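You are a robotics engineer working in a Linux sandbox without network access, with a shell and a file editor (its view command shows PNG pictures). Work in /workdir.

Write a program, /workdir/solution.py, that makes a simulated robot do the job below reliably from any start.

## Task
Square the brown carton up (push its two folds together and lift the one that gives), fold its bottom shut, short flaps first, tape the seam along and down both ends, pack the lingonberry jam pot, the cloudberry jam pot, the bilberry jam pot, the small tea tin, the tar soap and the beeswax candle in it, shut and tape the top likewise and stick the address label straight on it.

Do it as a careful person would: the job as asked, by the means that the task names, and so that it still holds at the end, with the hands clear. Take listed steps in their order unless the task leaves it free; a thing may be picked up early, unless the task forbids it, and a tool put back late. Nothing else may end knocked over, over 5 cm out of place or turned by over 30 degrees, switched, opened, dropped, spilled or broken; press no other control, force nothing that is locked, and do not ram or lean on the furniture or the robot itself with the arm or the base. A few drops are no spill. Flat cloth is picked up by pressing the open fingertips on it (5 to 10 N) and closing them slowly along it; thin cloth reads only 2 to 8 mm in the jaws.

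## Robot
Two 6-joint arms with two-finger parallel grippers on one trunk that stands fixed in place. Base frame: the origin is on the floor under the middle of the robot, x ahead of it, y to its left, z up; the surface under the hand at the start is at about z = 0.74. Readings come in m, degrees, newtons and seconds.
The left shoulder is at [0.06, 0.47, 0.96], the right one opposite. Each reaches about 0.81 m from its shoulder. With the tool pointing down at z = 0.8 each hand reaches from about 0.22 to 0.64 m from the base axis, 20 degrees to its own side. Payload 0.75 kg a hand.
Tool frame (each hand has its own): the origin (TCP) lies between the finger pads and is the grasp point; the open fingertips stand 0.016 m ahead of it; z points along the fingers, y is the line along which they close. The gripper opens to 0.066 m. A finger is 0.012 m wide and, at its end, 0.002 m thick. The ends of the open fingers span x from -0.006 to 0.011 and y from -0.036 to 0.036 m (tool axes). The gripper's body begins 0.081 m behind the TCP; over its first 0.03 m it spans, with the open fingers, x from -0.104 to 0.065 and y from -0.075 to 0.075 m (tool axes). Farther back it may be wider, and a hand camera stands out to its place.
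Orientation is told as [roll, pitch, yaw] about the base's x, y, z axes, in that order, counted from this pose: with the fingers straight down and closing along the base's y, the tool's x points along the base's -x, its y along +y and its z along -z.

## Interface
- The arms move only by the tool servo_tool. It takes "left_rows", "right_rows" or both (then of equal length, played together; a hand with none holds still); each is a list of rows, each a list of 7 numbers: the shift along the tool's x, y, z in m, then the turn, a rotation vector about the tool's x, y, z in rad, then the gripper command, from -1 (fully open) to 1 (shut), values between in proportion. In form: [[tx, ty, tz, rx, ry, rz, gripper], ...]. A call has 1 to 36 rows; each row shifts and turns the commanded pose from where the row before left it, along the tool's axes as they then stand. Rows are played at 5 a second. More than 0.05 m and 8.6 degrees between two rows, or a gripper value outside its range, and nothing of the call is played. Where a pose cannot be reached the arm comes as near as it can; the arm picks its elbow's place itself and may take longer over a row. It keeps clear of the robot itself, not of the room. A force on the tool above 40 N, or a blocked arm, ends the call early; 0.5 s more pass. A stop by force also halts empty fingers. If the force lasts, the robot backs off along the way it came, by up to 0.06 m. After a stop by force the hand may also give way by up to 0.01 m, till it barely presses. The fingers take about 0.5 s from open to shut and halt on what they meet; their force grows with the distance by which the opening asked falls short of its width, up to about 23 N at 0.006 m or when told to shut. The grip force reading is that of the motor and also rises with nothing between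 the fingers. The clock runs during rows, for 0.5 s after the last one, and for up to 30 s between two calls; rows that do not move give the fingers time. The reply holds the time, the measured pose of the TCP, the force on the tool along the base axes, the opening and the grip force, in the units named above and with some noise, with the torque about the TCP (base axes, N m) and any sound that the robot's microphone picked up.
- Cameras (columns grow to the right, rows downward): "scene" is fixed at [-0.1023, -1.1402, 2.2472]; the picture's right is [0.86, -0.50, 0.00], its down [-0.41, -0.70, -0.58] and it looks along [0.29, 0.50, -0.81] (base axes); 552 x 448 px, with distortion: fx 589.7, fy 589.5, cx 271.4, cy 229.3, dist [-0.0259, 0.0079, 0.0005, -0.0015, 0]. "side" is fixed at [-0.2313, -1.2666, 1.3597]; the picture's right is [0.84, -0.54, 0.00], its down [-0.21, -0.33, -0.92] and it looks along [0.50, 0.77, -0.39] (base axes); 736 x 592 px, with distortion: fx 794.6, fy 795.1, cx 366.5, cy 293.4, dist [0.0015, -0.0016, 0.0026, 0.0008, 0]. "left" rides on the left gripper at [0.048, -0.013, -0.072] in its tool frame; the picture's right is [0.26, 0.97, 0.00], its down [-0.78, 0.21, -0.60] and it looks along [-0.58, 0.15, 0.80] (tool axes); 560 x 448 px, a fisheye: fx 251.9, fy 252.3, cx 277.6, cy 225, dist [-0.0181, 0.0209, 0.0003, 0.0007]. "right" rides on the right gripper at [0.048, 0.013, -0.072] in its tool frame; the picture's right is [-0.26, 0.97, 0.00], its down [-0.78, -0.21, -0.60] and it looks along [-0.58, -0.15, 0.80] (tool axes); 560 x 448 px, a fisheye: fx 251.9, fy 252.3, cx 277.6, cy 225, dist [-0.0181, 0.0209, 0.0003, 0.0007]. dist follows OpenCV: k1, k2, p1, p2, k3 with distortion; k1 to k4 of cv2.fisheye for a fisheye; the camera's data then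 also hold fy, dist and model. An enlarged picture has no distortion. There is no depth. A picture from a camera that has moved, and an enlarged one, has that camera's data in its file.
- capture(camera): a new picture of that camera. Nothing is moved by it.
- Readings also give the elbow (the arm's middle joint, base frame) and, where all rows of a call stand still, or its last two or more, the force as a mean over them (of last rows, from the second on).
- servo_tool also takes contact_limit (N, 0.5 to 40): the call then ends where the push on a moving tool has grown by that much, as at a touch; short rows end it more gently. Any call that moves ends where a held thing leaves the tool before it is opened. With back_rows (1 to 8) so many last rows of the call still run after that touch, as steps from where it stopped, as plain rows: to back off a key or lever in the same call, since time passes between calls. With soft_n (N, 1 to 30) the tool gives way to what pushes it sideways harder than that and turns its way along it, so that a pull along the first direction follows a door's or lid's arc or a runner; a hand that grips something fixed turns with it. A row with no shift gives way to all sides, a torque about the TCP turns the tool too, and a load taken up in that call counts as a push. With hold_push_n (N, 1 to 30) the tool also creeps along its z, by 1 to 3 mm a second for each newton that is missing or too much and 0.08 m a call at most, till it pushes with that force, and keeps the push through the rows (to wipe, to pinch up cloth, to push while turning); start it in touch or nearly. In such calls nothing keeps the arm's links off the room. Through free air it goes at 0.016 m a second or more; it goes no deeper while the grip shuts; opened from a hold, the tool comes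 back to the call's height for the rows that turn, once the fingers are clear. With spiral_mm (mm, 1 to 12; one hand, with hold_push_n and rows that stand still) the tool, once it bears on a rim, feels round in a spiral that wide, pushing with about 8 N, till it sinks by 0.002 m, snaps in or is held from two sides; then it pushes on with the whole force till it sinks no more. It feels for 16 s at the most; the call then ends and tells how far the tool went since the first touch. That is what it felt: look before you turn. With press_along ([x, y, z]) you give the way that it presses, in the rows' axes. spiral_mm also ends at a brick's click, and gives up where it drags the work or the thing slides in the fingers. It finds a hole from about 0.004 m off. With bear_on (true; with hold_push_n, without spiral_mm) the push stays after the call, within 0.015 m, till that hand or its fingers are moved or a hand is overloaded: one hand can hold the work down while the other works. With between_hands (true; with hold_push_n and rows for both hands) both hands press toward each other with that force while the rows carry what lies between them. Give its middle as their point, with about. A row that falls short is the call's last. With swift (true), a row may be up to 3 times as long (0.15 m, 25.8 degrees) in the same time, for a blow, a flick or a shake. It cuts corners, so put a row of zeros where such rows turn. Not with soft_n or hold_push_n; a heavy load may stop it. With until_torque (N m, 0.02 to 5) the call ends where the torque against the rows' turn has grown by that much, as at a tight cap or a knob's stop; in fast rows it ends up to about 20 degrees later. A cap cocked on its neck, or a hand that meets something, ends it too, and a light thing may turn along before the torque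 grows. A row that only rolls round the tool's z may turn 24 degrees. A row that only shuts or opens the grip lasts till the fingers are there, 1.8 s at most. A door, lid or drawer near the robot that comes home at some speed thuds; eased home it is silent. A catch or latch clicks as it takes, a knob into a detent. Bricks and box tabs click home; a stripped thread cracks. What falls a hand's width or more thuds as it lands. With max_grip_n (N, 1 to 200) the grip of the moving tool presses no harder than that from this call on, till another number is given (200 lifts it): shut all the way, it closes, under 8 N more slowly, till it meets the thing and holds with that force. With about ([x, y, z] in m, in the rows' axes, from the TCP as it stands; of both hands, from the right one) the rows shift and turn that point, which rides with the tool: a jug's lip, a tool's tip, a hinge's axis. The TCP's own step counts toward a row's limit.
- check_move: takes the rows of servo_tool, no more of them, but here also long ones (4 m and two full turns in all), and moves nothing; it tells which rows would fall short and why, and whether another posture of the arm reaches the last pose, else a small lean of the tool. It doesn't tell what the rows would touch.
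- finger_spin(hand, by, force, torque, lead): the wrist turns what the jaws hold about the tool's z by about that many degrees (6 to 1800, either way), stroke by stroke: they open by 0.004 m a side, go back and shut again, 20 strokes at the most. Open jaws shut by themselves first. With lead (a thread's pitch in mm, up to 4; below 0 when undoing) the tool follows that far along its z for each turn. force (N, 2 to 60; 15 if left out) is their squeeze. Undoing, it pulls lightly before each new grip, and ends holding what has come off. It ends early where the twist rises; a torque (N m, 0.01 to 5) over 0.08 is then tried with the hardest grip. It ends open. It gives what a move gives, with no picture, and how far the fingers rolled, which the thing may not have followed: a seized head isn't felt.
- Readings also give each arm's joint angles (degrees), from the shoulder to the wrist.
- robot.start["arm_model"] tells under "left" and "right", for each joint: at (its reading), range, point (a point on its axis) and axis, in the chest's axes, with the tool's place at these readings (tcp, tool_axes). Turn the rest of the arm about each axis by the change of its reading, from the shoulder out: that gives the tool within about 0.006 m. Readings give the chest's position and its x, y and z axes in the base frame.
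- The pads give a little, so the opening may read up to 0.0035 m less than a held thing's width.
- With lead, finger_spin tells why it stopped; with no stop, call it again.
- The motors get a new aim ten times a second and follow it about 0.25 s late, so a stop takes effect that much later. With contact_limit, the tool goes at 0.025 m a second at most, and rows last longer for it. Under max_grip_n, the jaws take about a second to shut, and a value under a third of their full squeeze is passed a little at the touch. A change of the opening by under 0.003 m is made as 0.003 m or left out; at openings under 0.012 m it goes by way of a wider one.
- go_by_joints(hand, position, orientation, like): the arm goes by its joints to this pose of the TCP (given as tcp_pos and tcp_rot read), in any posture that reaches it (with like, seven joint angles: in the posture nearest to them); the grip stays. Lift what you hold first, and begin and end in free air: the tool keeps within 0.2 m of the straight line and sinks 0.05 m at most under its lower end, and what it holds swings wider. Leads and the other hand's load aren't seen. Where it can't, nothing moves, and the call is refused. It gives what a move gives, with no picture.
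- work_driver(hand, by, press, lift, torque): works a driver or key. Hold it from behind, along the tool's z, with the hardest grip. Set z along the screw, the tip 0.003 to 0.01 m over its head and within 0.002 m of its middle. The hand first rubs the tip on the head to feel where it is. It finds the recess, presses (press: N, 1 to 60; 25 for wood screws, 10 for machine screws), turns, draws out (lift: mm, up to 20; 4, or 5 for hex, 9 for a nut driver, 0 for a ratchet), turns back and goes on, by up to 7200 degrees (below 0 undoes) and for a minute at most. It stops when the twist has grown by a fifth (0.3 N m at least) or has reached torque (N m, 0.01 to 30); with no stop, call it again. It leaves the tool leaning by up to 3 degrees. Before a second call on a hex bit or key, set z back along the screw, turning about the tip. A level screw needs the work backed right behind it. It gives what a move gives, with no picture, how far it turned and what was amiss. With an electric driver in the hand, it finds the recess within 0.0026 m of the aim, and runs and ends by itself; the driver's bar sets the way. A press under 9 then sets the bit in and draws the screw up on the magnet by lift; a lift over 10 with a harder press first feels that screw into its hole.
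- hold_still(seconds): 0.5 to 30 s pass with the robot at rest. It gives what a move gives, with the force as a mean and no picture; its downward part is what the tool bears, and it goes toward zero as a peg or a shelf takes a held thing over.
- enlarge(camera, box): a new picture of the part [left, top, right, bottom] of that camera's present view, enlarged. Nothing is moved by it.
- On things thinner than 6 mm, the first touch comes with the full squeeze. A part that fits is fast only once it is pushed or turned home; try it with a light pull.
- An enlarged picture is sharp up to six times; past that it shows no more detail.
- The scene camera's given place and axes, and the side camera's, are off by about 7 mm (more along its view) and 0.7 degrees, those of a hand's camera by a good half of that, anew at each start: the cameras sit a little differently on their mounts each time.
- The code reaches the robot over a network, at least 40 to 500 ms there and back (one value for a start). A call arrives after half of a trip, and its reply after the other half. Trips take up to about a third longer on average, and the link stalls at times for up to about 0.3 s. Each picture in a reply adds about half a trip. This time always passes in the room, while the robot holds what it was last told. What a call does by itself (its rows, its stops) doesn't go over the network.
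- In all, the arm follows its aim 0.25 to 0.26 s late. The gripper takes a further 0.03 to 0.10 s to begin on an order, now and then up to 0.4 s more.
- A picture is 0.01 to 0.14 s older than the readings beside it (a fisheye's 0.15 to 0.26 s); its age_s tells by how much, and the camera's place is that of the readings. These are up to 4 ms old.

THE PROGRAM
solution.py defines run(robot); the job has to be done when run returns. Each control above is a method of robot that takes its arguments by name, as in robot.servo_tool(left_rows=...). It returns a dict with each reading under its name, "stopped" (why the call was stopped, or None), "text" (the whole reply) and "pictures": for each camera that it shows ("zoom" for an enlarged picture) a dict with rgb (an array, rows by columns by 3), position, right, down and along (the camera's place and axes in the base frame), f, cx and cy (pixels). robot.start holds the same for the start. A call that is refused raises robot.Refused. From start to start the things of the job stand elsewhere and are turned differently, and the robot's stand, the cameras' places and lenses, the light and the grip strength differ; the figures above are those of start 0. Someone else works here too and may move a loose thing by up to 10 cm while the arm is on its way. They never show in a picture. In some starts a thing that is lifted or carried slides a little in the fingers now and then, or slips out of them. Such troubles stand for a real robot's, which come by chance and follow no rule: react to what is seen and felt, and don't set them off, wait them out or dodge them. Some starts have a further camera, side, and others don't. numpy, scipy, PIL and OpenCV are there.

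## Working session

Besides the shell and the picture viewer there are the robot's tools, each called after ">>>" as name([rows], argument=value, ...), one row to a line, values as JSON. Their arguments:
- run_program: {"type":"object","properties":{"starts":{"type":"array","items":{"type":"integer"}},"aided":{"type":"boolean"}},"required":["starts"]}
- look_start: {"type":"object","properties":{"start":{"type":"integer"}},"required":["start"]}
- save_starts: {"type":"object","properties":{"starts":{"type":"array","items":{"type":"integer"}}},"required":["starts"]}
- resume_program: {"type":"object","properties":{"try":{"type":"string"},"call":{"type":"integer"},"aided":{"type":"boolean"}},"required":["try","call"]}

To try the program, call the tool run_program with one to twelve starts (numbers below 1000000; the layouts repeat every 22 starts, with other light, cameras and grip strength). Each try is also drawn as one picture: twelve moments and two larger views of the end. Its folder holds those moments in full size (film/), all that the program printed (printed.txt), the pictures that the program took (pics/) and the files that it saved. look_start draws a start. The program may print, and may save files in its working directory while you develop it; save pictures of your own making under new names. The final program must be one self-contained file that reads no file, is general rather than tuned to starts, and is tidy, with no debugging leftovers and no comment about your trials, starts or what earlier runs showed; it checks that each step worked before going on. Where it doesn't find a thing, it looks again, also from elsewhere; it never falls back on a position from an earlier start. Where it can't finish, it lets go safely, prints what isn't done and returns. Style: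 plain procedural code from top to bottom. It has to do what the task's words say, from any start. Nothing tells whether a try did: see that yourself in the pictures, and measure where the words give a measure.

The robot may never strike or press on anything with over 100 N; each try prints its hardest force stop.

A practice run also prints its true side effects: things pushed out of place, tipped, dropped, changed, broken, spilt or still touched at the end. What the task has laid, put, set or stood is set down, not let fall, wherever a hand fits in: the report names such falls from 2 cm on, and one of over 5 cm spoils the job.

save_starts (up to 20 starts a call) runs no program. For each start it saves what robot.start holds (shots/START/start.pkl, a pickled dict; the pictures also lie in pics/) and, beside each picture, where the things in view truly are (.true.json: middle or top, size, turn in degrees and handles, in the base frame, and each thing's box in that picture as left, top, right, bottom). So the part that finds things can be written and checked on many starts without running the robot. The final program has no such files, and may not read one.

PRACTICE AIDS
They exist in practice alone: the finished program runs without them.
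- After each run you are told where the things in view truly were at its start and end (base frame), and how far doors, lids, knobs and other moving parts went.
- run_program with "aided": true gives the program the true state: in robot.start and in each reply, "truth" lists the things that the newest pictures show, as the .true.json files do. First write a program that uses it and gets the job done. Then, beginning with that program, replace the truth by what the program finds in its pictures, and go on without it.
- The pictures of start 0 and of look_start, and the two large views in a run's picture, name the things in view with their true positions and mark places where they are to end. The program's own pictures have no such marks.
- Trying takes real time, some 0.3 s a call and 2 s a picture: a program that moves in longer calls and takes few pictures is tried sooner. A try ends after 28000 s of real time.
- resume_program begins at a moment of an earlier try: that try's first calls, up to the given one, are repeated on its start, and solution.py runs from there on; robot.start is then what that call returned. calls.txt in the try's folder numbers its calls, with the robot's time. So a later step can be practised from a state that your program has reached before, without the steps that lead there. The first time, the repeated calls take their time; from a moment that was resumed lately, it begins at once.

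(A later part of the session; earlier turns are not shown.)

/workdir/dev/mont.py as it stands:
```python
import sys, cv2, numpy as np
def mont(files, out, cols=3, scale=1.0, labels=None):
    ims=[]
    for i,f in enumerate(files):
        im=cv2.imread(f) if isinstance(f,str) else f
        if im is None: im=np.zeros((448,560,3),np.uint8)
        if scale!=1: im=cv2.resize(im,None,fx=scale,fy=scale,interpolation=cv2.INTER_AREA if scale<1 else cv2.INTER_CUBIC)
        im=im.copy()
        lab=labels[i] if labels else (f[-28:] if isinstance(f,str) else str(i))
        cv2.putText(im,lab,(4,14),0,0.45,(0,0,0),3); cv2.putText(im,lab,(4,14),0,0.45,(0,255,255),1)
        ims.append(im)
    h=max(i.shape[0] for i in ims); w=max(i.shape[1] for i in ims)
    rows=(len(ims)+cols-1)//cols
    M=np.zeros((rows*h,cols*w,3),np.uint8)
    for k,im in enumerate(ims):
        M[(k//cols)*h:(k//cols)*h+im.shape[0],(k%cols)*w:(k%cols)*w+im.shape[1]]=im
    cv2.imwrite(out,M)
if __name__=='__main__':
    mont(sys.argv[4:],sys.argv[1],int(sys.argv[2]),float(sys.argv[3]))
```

View /workdir/v/a.png

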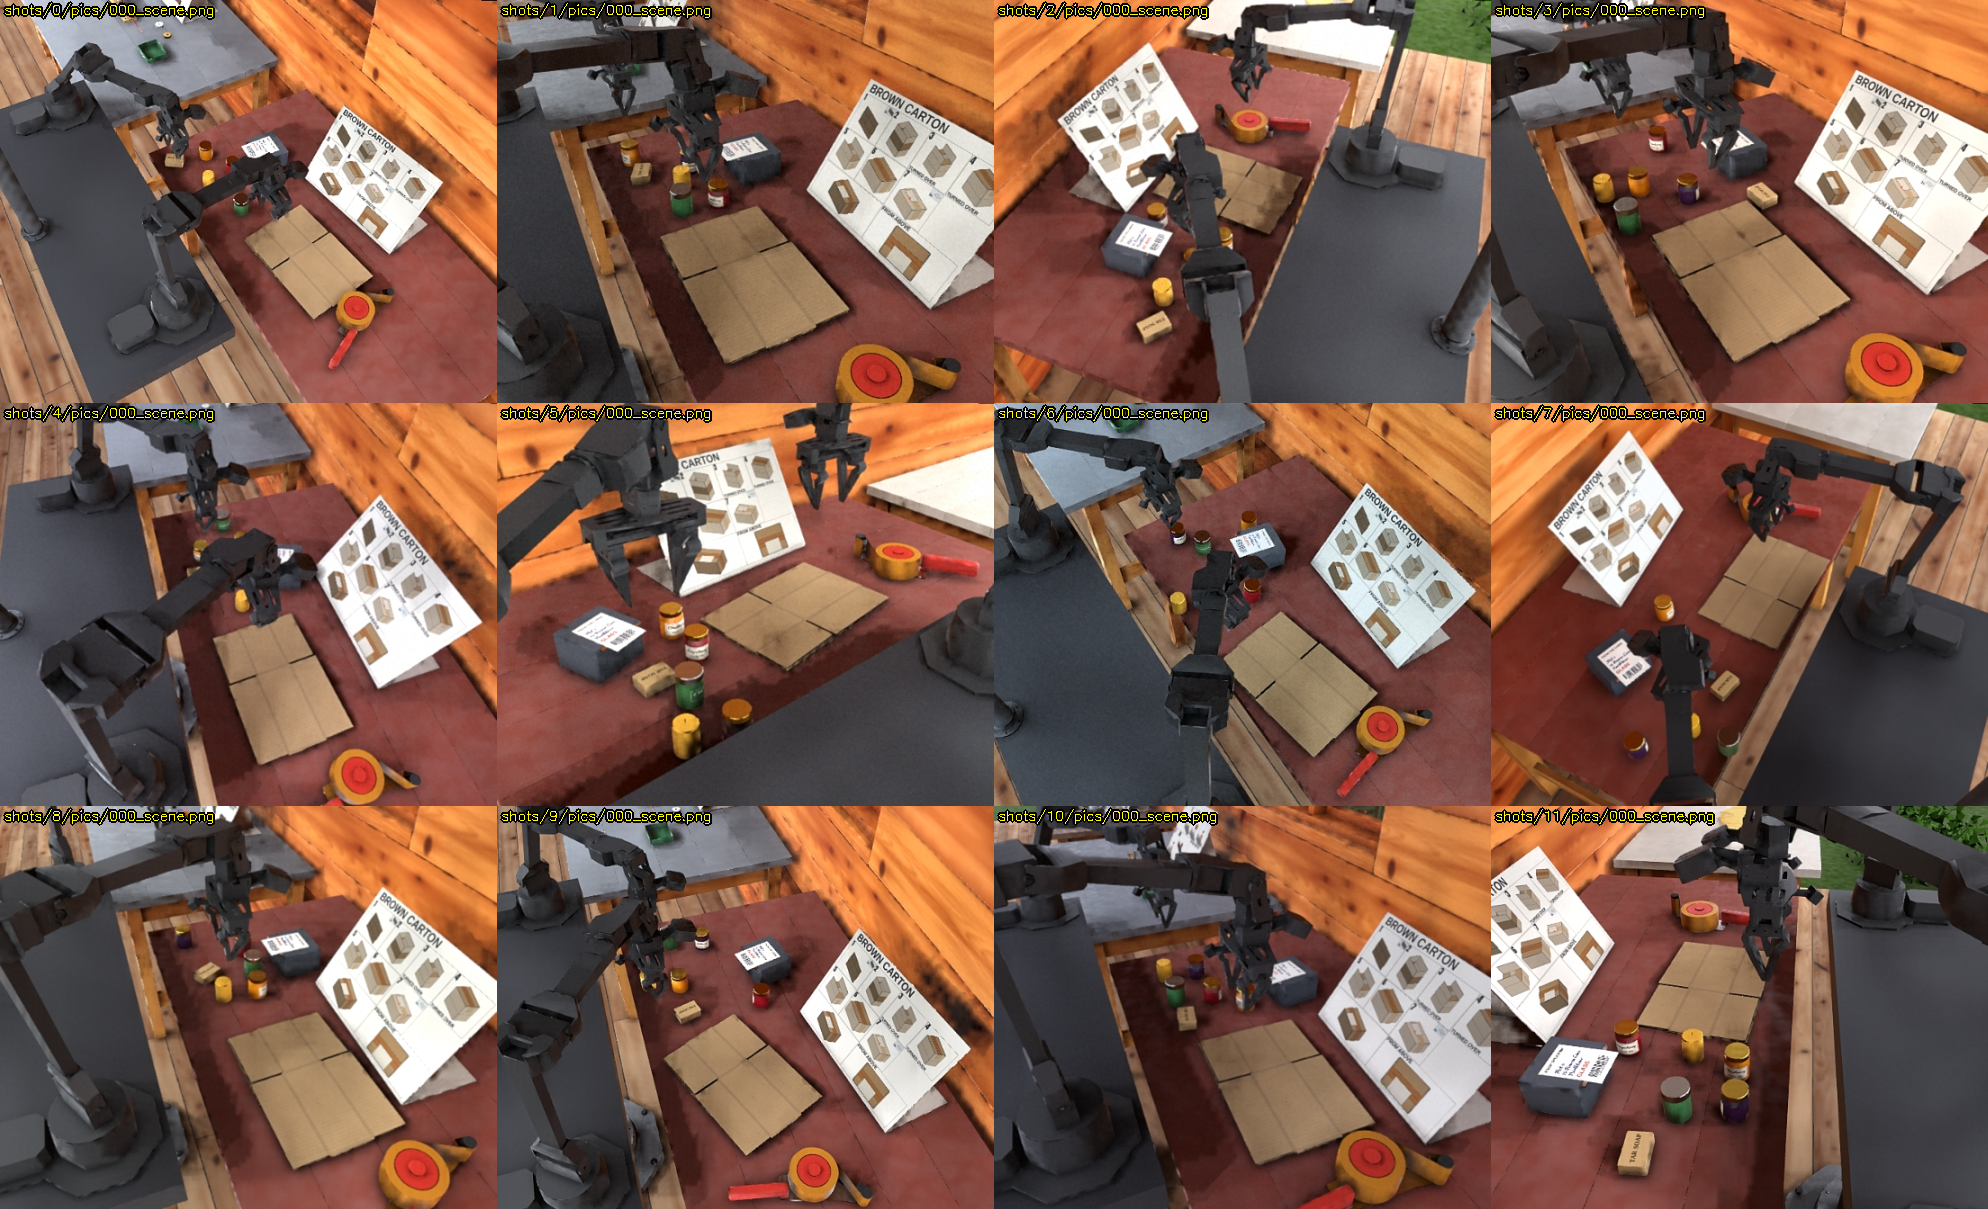

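View /workdir/v/b.png

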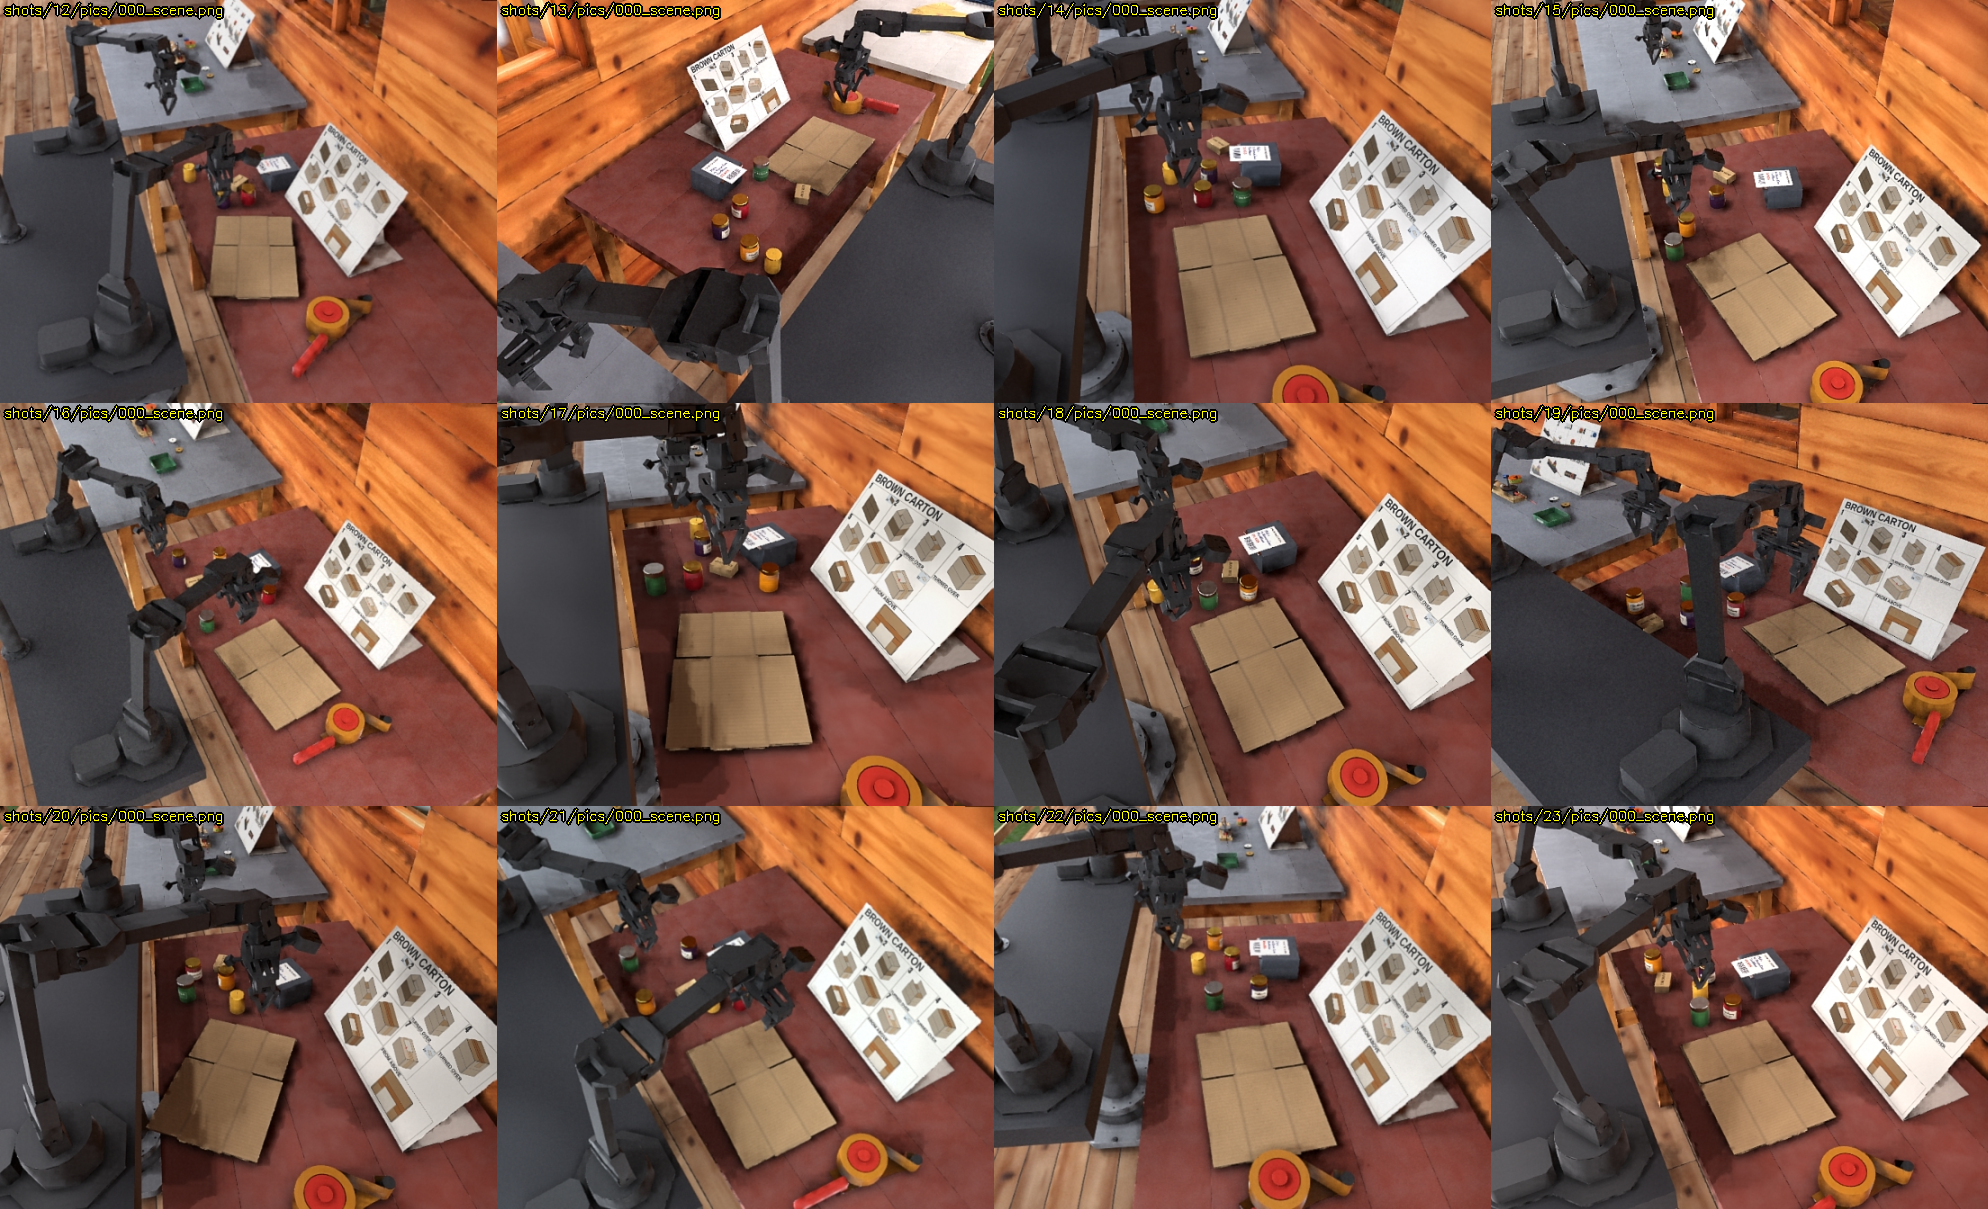

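```bash
cd /workdir; cat > dev/tab.py <<'EOF'
import json,glob,pickle,numpy as np
for s in range(40):
    T={}
    for f in glob.glob(f'shots/{s}/pics/*.true.json'):
        for t in json.load(open(f))['things']: T.setdefault(t['name'],t)
    d=pickle.load(open(f'shots/{s}/start.pkl','rb'))
    ins=T.get('brown carton inside')
    sh=d['arm_model']['right']['point'][1], d['arm_model']['left']['point'][1], d['chest position']
    print(s, ins and (ins['top'],ins['size'],ins['yaw']), 'lab',T.get('address label',{}).get('centre'),T.get('address label',{}).get('yaw'), sh, np.round(d['pictures']['scene']['position'],2), np.round(d['pictures']['side']['position'],2))
names=set()
for s in range(40):
    for f in glob.glob(f'shots/{s}/pics/*.true.json'):
        for t in json.load(open(f))['things']: names.add(t['name'])
print(names)
EOF
python3 dev/tab.py
```

```text
0 ([0.466, -0.408, 0.818], [0.198, 0.138], -84.0) lab [0.599, -0.046, 0.815] -94.0 ([0.06, -0.47, 0.0], [0.06, 0.47, 0.0], [-0.0001, -0.0001, 0.9598]) [-0.1  -1.14  2.25] [-0.23 -1.27  1.36]
1 ([0.408, -0.275, 0.818], [0.198, 0.138], -90.0) lab [0.605, -0.02, 0.815] -90.0 ([0.06, -0.47, 0.0], [0.06, 0.47, 0.0], [-0.0002, -0.0001, 0.96]) [ 0.17 -0.92  1.41] [0.15 0.7  1.09]
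2 ([0.337, -0.37, 0.818], [0.198, 0.138], -5.0) lab [0.51, -0.022, 0.815] -89.0 ([0.06, -0.47, 0.0], [0.06, 0.47, 0.0], [-0.0, 0.0, 0.96]) [-0.    0.68  1.77] [ 0.13 -0.93  1.28]
3 ([0.408, -0.275, 0.818], [0.198, 0.138], -90.0) lab [0.605, -0.02, 0.815] -90.0 ([0.06, -0.47, 0.0], [0.06, 0.47, 0.0], [-0.0002, -0.0, 0.9599]) [ 0.12 -0.88  1.4 ] [-0.34 -2.08  1.58]
4 ([0.387, -0.243, 0.818], [0.198, 0.138], -86.0) lab [0.545, 0.032, 0.815] -110.0 ([0.06, -0.47, 0.0], [0.06, 0.47, 0.0], [-0.0002, 0.0001, 0.9599]) [ 0.25 -0.62  1.62] [0.14 0.72 1.17]
5 ([0.414, -0.359, 0.818], [0.198, 0.138], -82.0) lab [0.544, -0.024, 0.815] -70.0 ([0.06, -0.47, 0.0], [0.06, 0.47, 0.0], [0.0002, 0.0, 0.96]) [-0.25  0.28  1.37] [-0.03 -1.12  1.15]
6 ([0.412, -0.201, 0.818], [0.198, 0.138], -81.0) lab [0.601, 0.139, 0.815] -101.0 ([0.06, -0.47, 0.0], [0.06, 0.47, 0.0], [0.0001, 0.0002, 0.9601]) [ 0.02 -0.66  1.96] [ 0.15 -0.92  1.11]
7 ([0.352, -0.414, 0.818], [0.198, 0.138], -92.0) lab [0.582, -0.068, 0.815] -108.0 ([0.06, -0.47, 0.0], [0.06, 0.47, 0.0], [0.0001, 0.0001, 0.9597]) [0.03 0.4  1.93] [-0.17  0.36  1.23]
8 ([0.443, -0.351, 0.818], [0.198, 0.138], -88.0) lab [0.605, -0.02, 0.815] -90.0 ([0.06, -0.47, 0.0], [0.06, 0.47, 0.0], [0.0, -0.0001, 0.9599]) [ 0.17 -0.91  1.48] [-0.14 -1.63  1.58]
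9 ([0.409, -0.222, 0.818], [0.198, 0.138], -69.0) lab [0.643, 0.073, 0.815] -79.0 ([0.06, -0.47, 0.0], [0.06, 0.47, 0.0], [-0.0, 0.0001, 0.9598]) [ 0.26 -0.95  1.88] [ 0.27 -1.01  1.07]
10 ([0.426, -0.326, 0.818], [0.198, 0.138], -92.0) lab [0.618, -0.112, 0.815] -84.0 ([0.06, -0.47, 0.0], [0.06, 0.47, 0.0], [0.0, 0.0002, 0.96]) [ 0.15 -0.96  1.41] [-0.57 -1.49  1.4 ]
11 ([0.422, -0.121, 0.818], [0.198, 0.138], -96.0) lab [0.625, 0.159, 0.815] -93.0 ([0.06, -0.47, 0.0], [0.06, 0.47, 0.0], [-0.0002, -0.0001, 0.9599]) [0.29 0.71 1.39] [ 0.11 -0.84  1.14]
12 ([0.456, -0.126, 0.818], [0.198, 0.138], -109.0) lab [0.655, 0.13, 0.815] -90.0 ([0.06, -0.47, 0.0], [0.06, 0.47, 0.0], [-0.0001, -0.0, 0.9598]) [ 0.09 -1.32  1.86] [ 0.03 -0.78  1.12]
13 ([0.408, -0.375, 0.818], [0.198, 0.138], -90.0) lab [0.605, -0.12, 0.815] -90.0 ([0.06, -0.47, 0.0], [0.06, 0.47, 0.0], [0.0, 0.0001, 0.96]) [-0.04  0.69  1.66] [-0.02 -1.39  1.26]
14 ([0.45, -0.179, 0.818], [0.198, 0.138], -90.0) lab [0.616, 0.113, 0.815] -100.0 ([0.06, -0.47, 0.0], [0.06, 0.47, 0.0], [0.0, 0.0001, 0.9601]) [ 0.36 -0.79  1.44] [-0.17 -1.54  1.3 ]
15 ([0.42, -0.408, 0.818], [0.198, 0.138], -76.0) lab [0.65, -0.12, 0.815] -102.0 ([0.06, -0.47, 0.0], [0.06, 0.47, 0.0], [0.0001, -0.0, 0.9599]) [ 0.18 -1.25  1.78] [ 0.09 -1.13  1.13]
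16 ([0.464, -0.285, 0.818], [0.198, 0.138], -82.0) lab [0.626, 0.045, 0.815] -81.0 ([0.06, -0.47, 0.0], [0.06, 0.47, 0.0], [-0.0, 0.0001, 0.9601]) [ 0.   -1.18  2.16] [-0.21 -1.62  1.36]
17 ([0.367, -0.228, 0.818], [0.198, 0.138], -103.0) lab [0.565, 0.067, 0.815] -75.0 ([0.06, -0.47, 0.0], [0.06, 0.47, 0.0], [0.0001, -0.0002, 0.9601]) [ 0.24 -0.85  1.37] [0.16 0.66 1.21]
18 ([0.458, -0.125, 0.818], [0.198, 0.138], -90.0) lab [0.655, 0.13, 0.815] -90.0 ([0.06, -0.47, 0.0], [0.06, 0.47, 0.0], [-0.0, -0.0, 0.9599]) [ 0.27 -0.6   1.61] [-0.2  -1.    1.41]
19 ([0.489, -0.308, 0.818], [0.198, 0.138], -105.0) lab [0.573, -0.021, 0.815] -95.0 ([0.06, -0.47, 0.0], [0.06, 0.47, 0.0], [-0.0001, 0.0, 0.9601]) [-0.43 -0.98  1.57] [ 0.07 -1.04  1.24]
20 ([0.377, -0.208, 0.818], [0.198, 0.138], -119.0) lab [0.558, -0.015, 0.815] -73.0 ([0.06, -0.47, 0.0], [0.06, 0.47, 0.0], [0.0, 0.0001, 0.96]) [ 0.32 -0.85  1.5 ] [-0.5   0.62  1.34]
21 ([0.411, -0.319, 0.818], [0.198, 0.138], -95.0) lab [0.588, -0.028, 0.815] -88.0 ([0.06, -0.47, 0.0], [0.06, 0.47, 0.0], [-0.0, -0.0001, 0.9601]) [ 0.1  -0.88  1.92] [-0.05 -0.92  1.18]
22 ([0.466, -0.408, 0.818], [0.198, 0.138], -84.0) lab [0.599, -0.046, 0.815] -94.0 ([0.06, -0.47, 0.0], [0.06, 0.47, 0.0], [-0.0, -0.0001, 0.9599]) [ 0.43 -0.99  1.48] [-0.1  -1.77  1.42]
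23 ([0.408, -0.275, 0.818], [0.198, 0.138], -90.0) lab [0.605, -0.02, 0.815] -90.0 ([0.06, -0.47, 0.0], [0.06, 0.47, 0.0], [0.0, 0.0, 0.96]) [ 0.07 -1.1   1.73] [ 0.21 -1.05  1.13]
24 ([0.338, -0.37, 0.818], [0.198, 0.138], -5.0) lab [0.51, -0.021, 0.815] -89.0 ([0.06, -0.47, 0.0], [0.06, 0.47, 0.0], [0.0, 0.0001, 0.96]) [-0.33 -1.02  2.13] [ 0.09 -0.99  1.06]
25 ([0.408, -0.275, 0.818], [0.198, 0.138], -90.0) lab [0.605, -0.02, 0.815] -90.0 ([0.06, -0.47, 0.0], [0.06, 0.47, 0.0], [0.0002, 0.0, 0.9601]) [ 0.24 -0.84  1.51] [-0.47 -1.96  1.74]
26 ([0.387, -0.243, 0.818], [0.198, 0.138], -86.0) lab [0.545, 0.032, 0.815] -110.0 ([0.06, -0.47, 0.0], [0.06, 0.47, 0.0], [0.0, 0.0001, 0.96]) [ 0.08 -1.05  1.64] [0.18 0.72 1.21]
27 ([0.414, -0.359, 0.818], [0.198, 0.138], -82.0) lab [0.544, -0.024, 0.815] -70.0 ([0.06, -0.47, 0.0], [0.06, 0.47, 0.0], [-0.0001, -0.0001, 0.96]) [ 0.04 -1.03  1.4 ] [-0.27 -1.77  1.45]
28 ([0.412, -0.201, 0.818], [0.198, 0.138], -81.0) lab [0.601, 0.139, 0.815] -101.0 ([0.06, -0.47, 0.0], [0.06, 0.47, 0.0], [-0.0001, 0.0001, 0.96]) [ 0.15 -0.66  1.56] [-0.32 -1.41  1.55]
29 ([0.353, -0.414, 0.818], [0.198, 0.138], -92.0) lab [0.582, -0.067, 0.815] -108.0 ([0.06, -0.47, 0.0], [0.06, 0.47, 0.0], [-0.0, -0.0003, 0.96]) [ 0.05 -0.98  1.38] [-0.23  0.27  1.27]
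30 ([0.443, -0.351, 0.818], [0.198, 0.138], -88.0) lab [0.605, -0.02, 0.815] -90.0 ([0.06, -0.47, 0.0], [0.06, 0.47, 0.0], [0.0, -0.0001, 0.9599]) [-0.19 -0.63  2.08] [-0.15 -0.87  1.28]
31 ([0.409, -0.222, 0.818], [0.198, 0.138], -69.0) lab [0.643, 0.073, 0.815] -79.0 ([0.06, -0.47, 0.0], [0.06, 0.47, 0.0], [-0.0, 0.0001, 0.9601]) [ 0.35 -0.78  1.56] [-0.06 -1.23  1.26]
32 ([0.426, -0.326, 0.818], [0.198, 0.138], -92.0) lab [0.618, -0.112, 0.815] -84.0 ([0.06, -0.47, 0.0], [0.06, 0.47, 0.0], [0.0002, 0.0, 0.9601]) [ 0.   -0.8   1.51] [-0.1  -1.71  1.48]
33 ([0.422, -0.121, 0.818], [0.198, 0.138], -96.0) lab [0.626, 0.159, 0.815] -93.0 ([0.06, -0.47, 0.0], [0.06, 0.47, 0.0], [0.0001, 0.0, 0.9601]) [-0.12  0.47  1.91] [0.03 0.71 1.19]
34 ([0.456, -0.126, 0.818], [0.198, 0.138], -109.0) lab [0.655, 0.13, 0.815] -90.0 ([0.06, -0.47, 0.0], [0.06, 0.47, 0.0], [0.0, -0.0001, 0.9601]) [ 0.18 -0.62  1.52] [-0.08 -1.11  1.2 ]
35 ([0.408, -0.375, 0.818], [0.198, 0.138], -90.0) lab [0.605, -0.12, 0.815] -90.0 ([0.06, -0.47, 0.0], [0.06, 0.47, 0.0], [-0.0002, -0.0001, 0.9601]) [ 0.07 -1.14  1.77] [-0.06 -1.85  1.18]
36 ([0.45, -0.179, 0.818], [0.198, 0.138], -90.0) lab [0.616, 0.113, 0.815] -100.0 ([0.06, -0.47, 0.0], [0.06, 0.47, 0.0], [-0.0, 0.0, 0.9601]) [ 0.27 -0.56  1.64] [-0.11  0.94  1.39]
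37 ([0.42, -0.408, 0.818], [0.198, 0.138], -76.0) lab [0.65, -0.12, 0.815] -102.0 ([0.06, -0.47, 0.0], [0.06, 0.47, 0.0], [0.0001, -0.0001, 0.9598]) [ 0.24 -0.94  1.6 ] [-0.18 -1.39  1.25]
38 ([0.464, -0.285, 0.818], [0.198, 0.138], -82.0) lab [0.626, 0.045, 0.815] -81.0 ([0.06, -0.47, 0.0], [0.06, 0.47, 0.0], [-0.0002, 0.0001, 0.9602]) [-0.08  0.57  1.68] [-0.05 -0.84  1.17]
39 ([0.367, -0.228, 0.818], [0.198, 0.138], -103.0) lab [0.565, 0.067, 0.815] -75.0 ([0.06, -0.47, 0.0], [0.06, 0.47, 0.0], [-0.0001, -0.0, 0.9599]) [ 0.13 -0.78  1.41] [0.12 0.68 1.06]
{'label feeder', 'brown carton front bottom flap', 'lingonberry jam pot', 'brown carton left bottom flap', 'brown carton left wall', 'address label', 'brown carton right bottom flap', 'brown carton', 'small tea tin', 'brown carton left top flap', 'brown carton right wall', 'brown carton inside', 'brown carton back wall', 'bilberry jam pot', 'cloudberry jam pot', 'brown carton front top flap', 'red tape gun', 'beeswax candle', 'tar soap', 'brown carton back top flap', 'brown carton back bottom flap'}
```

```bash
cd /workdir; cat > solution.py <<'EOF'
import numpy as np, cv2
def proj(p, X):
    d=np.array(X)-p['position']
    z=d@p['along']
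    return p['cx']+p['f']*(d@p['right'])/z, p['cy']+p['f']*(d@p['down'])/z
def run(robot):
    print(robot.start.get('truth'))
    for name,box in (('side',[470,140,736,380]),('side',[570,380,736,560]),('side',[340,220,460,320]),('scene',[345,305,455,420]),('side',[350,310,610,490])):
        r=robot.enlarge(camera=name,box=box)
        print(r['text'])
        print({k:(v if k!='rgb' else v.shape) for k,v in r['pictures']['zoom'].items()})
EOF
```

```text
(no output)
```

>>> run_program(starts=[0], aided=true)

```text
start 0: the program ran to its end; ended at 3 s after 5 calls; force stops 0; side effects: none; picture: runs/003_start0/film.png
truly, at the start (base frame, m): lingonberry jam pot middle [0.489, -0.037, 0.771], turned 61.0 degrees; brown carton inside top [0.466, -0.408, 0.818], turned -84.0 degrees; cloudberry jam pot middle [0.441, 0.077, 0.771], turned 95.0 degrees; bilberry jam pot middle [0.554, -0.177, 0.771], turned 4.0 degrees; small tea tin middle [0.429, -0.203, 0.774], turned 118.0 degrees; tar soap middle [0.326, 0.108, 0.753], turned 143.0 degrees; beeswax candle middle [0.387, -0.046, 0.769], turned 60.0 degrees; address label middle [0.599, -0.046, 0.815], turned -94.0 degrees; brown carton left bottom flap middle [0.423, -0.383, 0.748], turned to 0.0 degrees (shut 90.0, open 0.0); brown carton front bottom flap middle [0.422, -0.413, 0.742], turned to 0.0 degrees (shut 90.0, open 0.0); brown carton left wall middle [0.505, -0.374, 0.748], turned to 2.0 degrees (shut 90.0, open 0.0); brown carton back bottom flap middle [0.437, -0.562, 0.751], turned to 0.0 degrees (shut 90.0, open 0.0); brown carton back wall middle [0.523, -0.553, 0.751], turned to 178.0 degrees (shut 90.0, open 0.0); brown carton left top flap middle [0.587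, -0.366, 0.748], turned to 0.0 degrees (shut 90.0, open 0.0); brown carton right bottom flap middle [0.444, -0.592, 0.744], turned to -0.0 degrees (shut 90.0, open 0.0); brown carton front top flap middle [0.594, -0.396, 0.742], turned to 0.0 degrees (shut 90.0, open 0.0)
truly, at the end (base frame, m): brown carton middle [0.508, -0.404, 0.742], turned -84.0 degrees; lingonberry jam pot middle [0.489, -0.037, 0.771], turned 61.0 degrees; brown carton inside top [0.466, -0.408, 0.818], turned -84.0 degrees; cloudberry jam pot middle [0.441, 0.077, 0.771], turned 95.0 degrees; bilberry jam pot middle [0.554, -0.177, 0.771], turned 4.0 degrees; small tea tin middle [0.429, -0.203, 0.774], turned 118.0 degrees; tar soap middle [0.326, 0.108, 0.753], turned 143.0 degrees; beeswax candle middle [0.387, -0.046, 0.769], turned 60.0 degrees; address label middle [0.599, -0.046, 0.815], turned -94.0 degrees; brown carton left bottom flap middle [0.423, -0.383, 0.748], turned to 0.0 degrees (shut 90.0, open 0.0); brown carton front bottom flap middle [0.422, -0.413, 0.742], turned to 0.0 degrees (shut 90.0, open 0.0); brown carton left wall middle [0.505, -0.374, 0.748], turned to 2.0 degrees (shut 90.0, open 0.0); brown carton back bottom flap middle [0.437, -0.562, 0.751], turned to 0.0 degrees (shut 90.0, open 0.0); brown carton back wall middle [0.523, -0.553, 0.751], turned to 178.0 degrees (shut 90.0, open 0.0); brown carton left top flap middle [0.587, -0.366, 0.748], turned to 0.0 degrees (shut 90.0, open 0.0); brown carton right bottom flap middle [0.444, -0.592, 0.744], turned to -0.0 degrees (shut 90.0, open 0.0)
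truly, parts that move: brown carton left bottom flap turns from 90 (shut) to 0 (open) degrees: 0 at the start, 0 to 0 on the way, 0 at the end; brown carton front bottom flap turns from 90 (shut) to 0 (open) degrees: 0 at the start, 0 to 0 on the way, 0 at the end; brown carton left wall turns from 90 (shut) to 0 (open) degrees: 2 at the start, 2 to 2 on the way, 2 at the end; brown carton back bottom flap turns from 90 (shut) to 0 (open) degrees: 0 at the start, 0 to 0 on the way, 0 at the end; brown carton back wall turns from 90 (shut) to 0 (open) degrees: 178 at the start, 178 to 178 on the way, 178 at the end; brown carton left top flap turns from 90 (shut) to 0 (open) degrees: 0 at the start, 0 to 0 on the way, 0 at the end; brown carton right bottom flap turns from 90 (shut) to 0 (open) degrees: -0 at the start, -0 to -0 on the way, -0 at the end; brown carton front top flap turns from 90 (shut) to 0 (open) degrees: 0 at the start, 0 to 0 on the way, 0 at the end
.1, -0.99, 0.0], 'pivot': [0.475, -0.558, 0.751], 'now': 0.0, 'shut_open': [90.0, 0.0]}, {'name': 'brown carton back wall', 'centre': [0.523, -0.553, 0.751], 'moves': 'turns', 'axis': [-0.99, -0.1, 0.0], 'pivot': [0.533, -0.658, 0.749], 'now': 178.0, 'shut_open': [90.0, 0.0]}, {'name': 'brown carton left top flap', 'centre': [0.587, -0.366, 0.748], 'handles': [[0.617, -0.363, 0.748]], 'moves': 'turns', 'axis': [-0.1, 0.99, -0.03], 'pivot': [0.549, -0.37, 0.748], 'now': 0.0, 'shut_open': [90.0, 0.0]}, {'name': 'brown carton right bottom flap', 'centre': [0.444, -0.592, 0.744], 'handles': [[0.412, -0.571, 0.744]], 'moves': 'turns', 'axis': [-0.1, 0.99, -0.03], 'pivot': [0.482, -0.588, 0.744], 'now': -0.0, 'shut_open': [90.0, 0.0]}, {'name': 'brown carton front top flap', 'centre': [0.594, -0.396, 0.742], 'handles':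 [[0.623, -0.393, 0.742]], 'moves': 'turns', 'axis': [0.1, -0.99, 0.0], 'pivot': [0.556, -0.399, 0.742], 'now': 0.0, 'shut_open': [90.0, 0.0]}]
2.45 times; it has an f, cx and cy of its own
{'position': array([-0.2313, -1.2666,  1.3597]), 'right': array([ 0.8392, -0.5439,  0.    ]), 'down': array([-0.2133, -0.3291, -0.9199]), 'along': array([ 0.5003,  0.7719, -0.3922]), 'f': 1947.7, 'cx': -185.7, 'cy': 376.9, 'age_s': 0.04, 'rgb': (589, 736, 3)}
3.28 times; it has an f, cx and cy of its own
{'position': array([-0.2313, -1.2666,  1.3597]), 'right': array([ 0.8392, -0.5439,  0.    ]), 'down': array([-0.2133, -0.3291, -0.9199]), 'along': array([ 0.5003,  0.7719, -0.3922]), 'f': 2606.6, 'cx': -497.5, 'cy': -282.2, 'age_s': 0.031, 'rgb': (589, 736, 3)}
5.89 times; it has an f, cx and cy of its own
{'position': array([-0.2313, -1.2666,  1.3597]), 'right': array([ 0.8392, -0.5439,  0.    ]), 'down': array([-0.2133, -0.3291, -0.9199]), 'along': array([ 0.5003,  0.7719, -0.3922]), 'f': 4680.5, 'cx': 170.5, 'cy': 432.2, 'age_s': 0.032, 'rgb': (589, 736, 3)}
3.88 times; it has an f, cx and cy of its own
{'position': array([-0.1023, -1.1402,  2.2472]), 'right': array([ 0.8647, -0.5024,  0.    ]), 'down': array([-0.4086, -0.7032, -0.5819]), 'along': array([ 0.2923,  0.5031, -0.8133]), 'f': 2286.0, 'cx': -225.1, 'cy': -294.1, 'age_s': 0.016, 'rgb': (449, 552, 3)}
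2.83 times; it has an f, cx and cy of its own
{'position': array([-0.2313, -1.2666,  1.3597]), 'right': array([ 0.8392, -0.5439,  0.    ]), 'down': array([-0.2133, -0.3291, -0.9199]), 'along': array([ 0.5003,  0.7719, -0.3922]), 'f': 2251.5, 'cx': 46.7, 'cy': -6.7, 'age_s': 0.045, 'rgb': (589, 736, 3)}
```

```bash
cd /workdir; ls -R runs/003_start0 | head -50; cat runs/003_start0/calls.txt; python3 dev/mont.py v/a.png 2 1.3 runs/003_start0/pics/00[1-4]_zoom.png
```

```text
runs/003_start0:
calls.txt
film
film.png
pics
printed.txt
solution.py

runs/003_start0/film:
00_0s.png
01_0s.png
02_0s.png
03_0s.png
04_0s.png
05_0s.png
06_3s.png
07_3s.png
08_3s.png
09_3s.png
10_3s.png
11_3s.png

runs/003_start0/pics:
000_left.json
000_left.png
000_right.json
000_right.png
000_scene.json
000_scene.png
000_side.json
000_side.png
001_zoom.json
001_zoom.png
002_zoom.json
002_zoom.png
003_zoom.json
003_zoom.png
004_zoom.json
004_zoom.png
005_zoom.json
005_zoom.png
1 0.2 s enlarge
2 0.7 s enlarge
3 1.2 s enlarge
4 1.7 s enlarge
5 2.2 s enlarge
```

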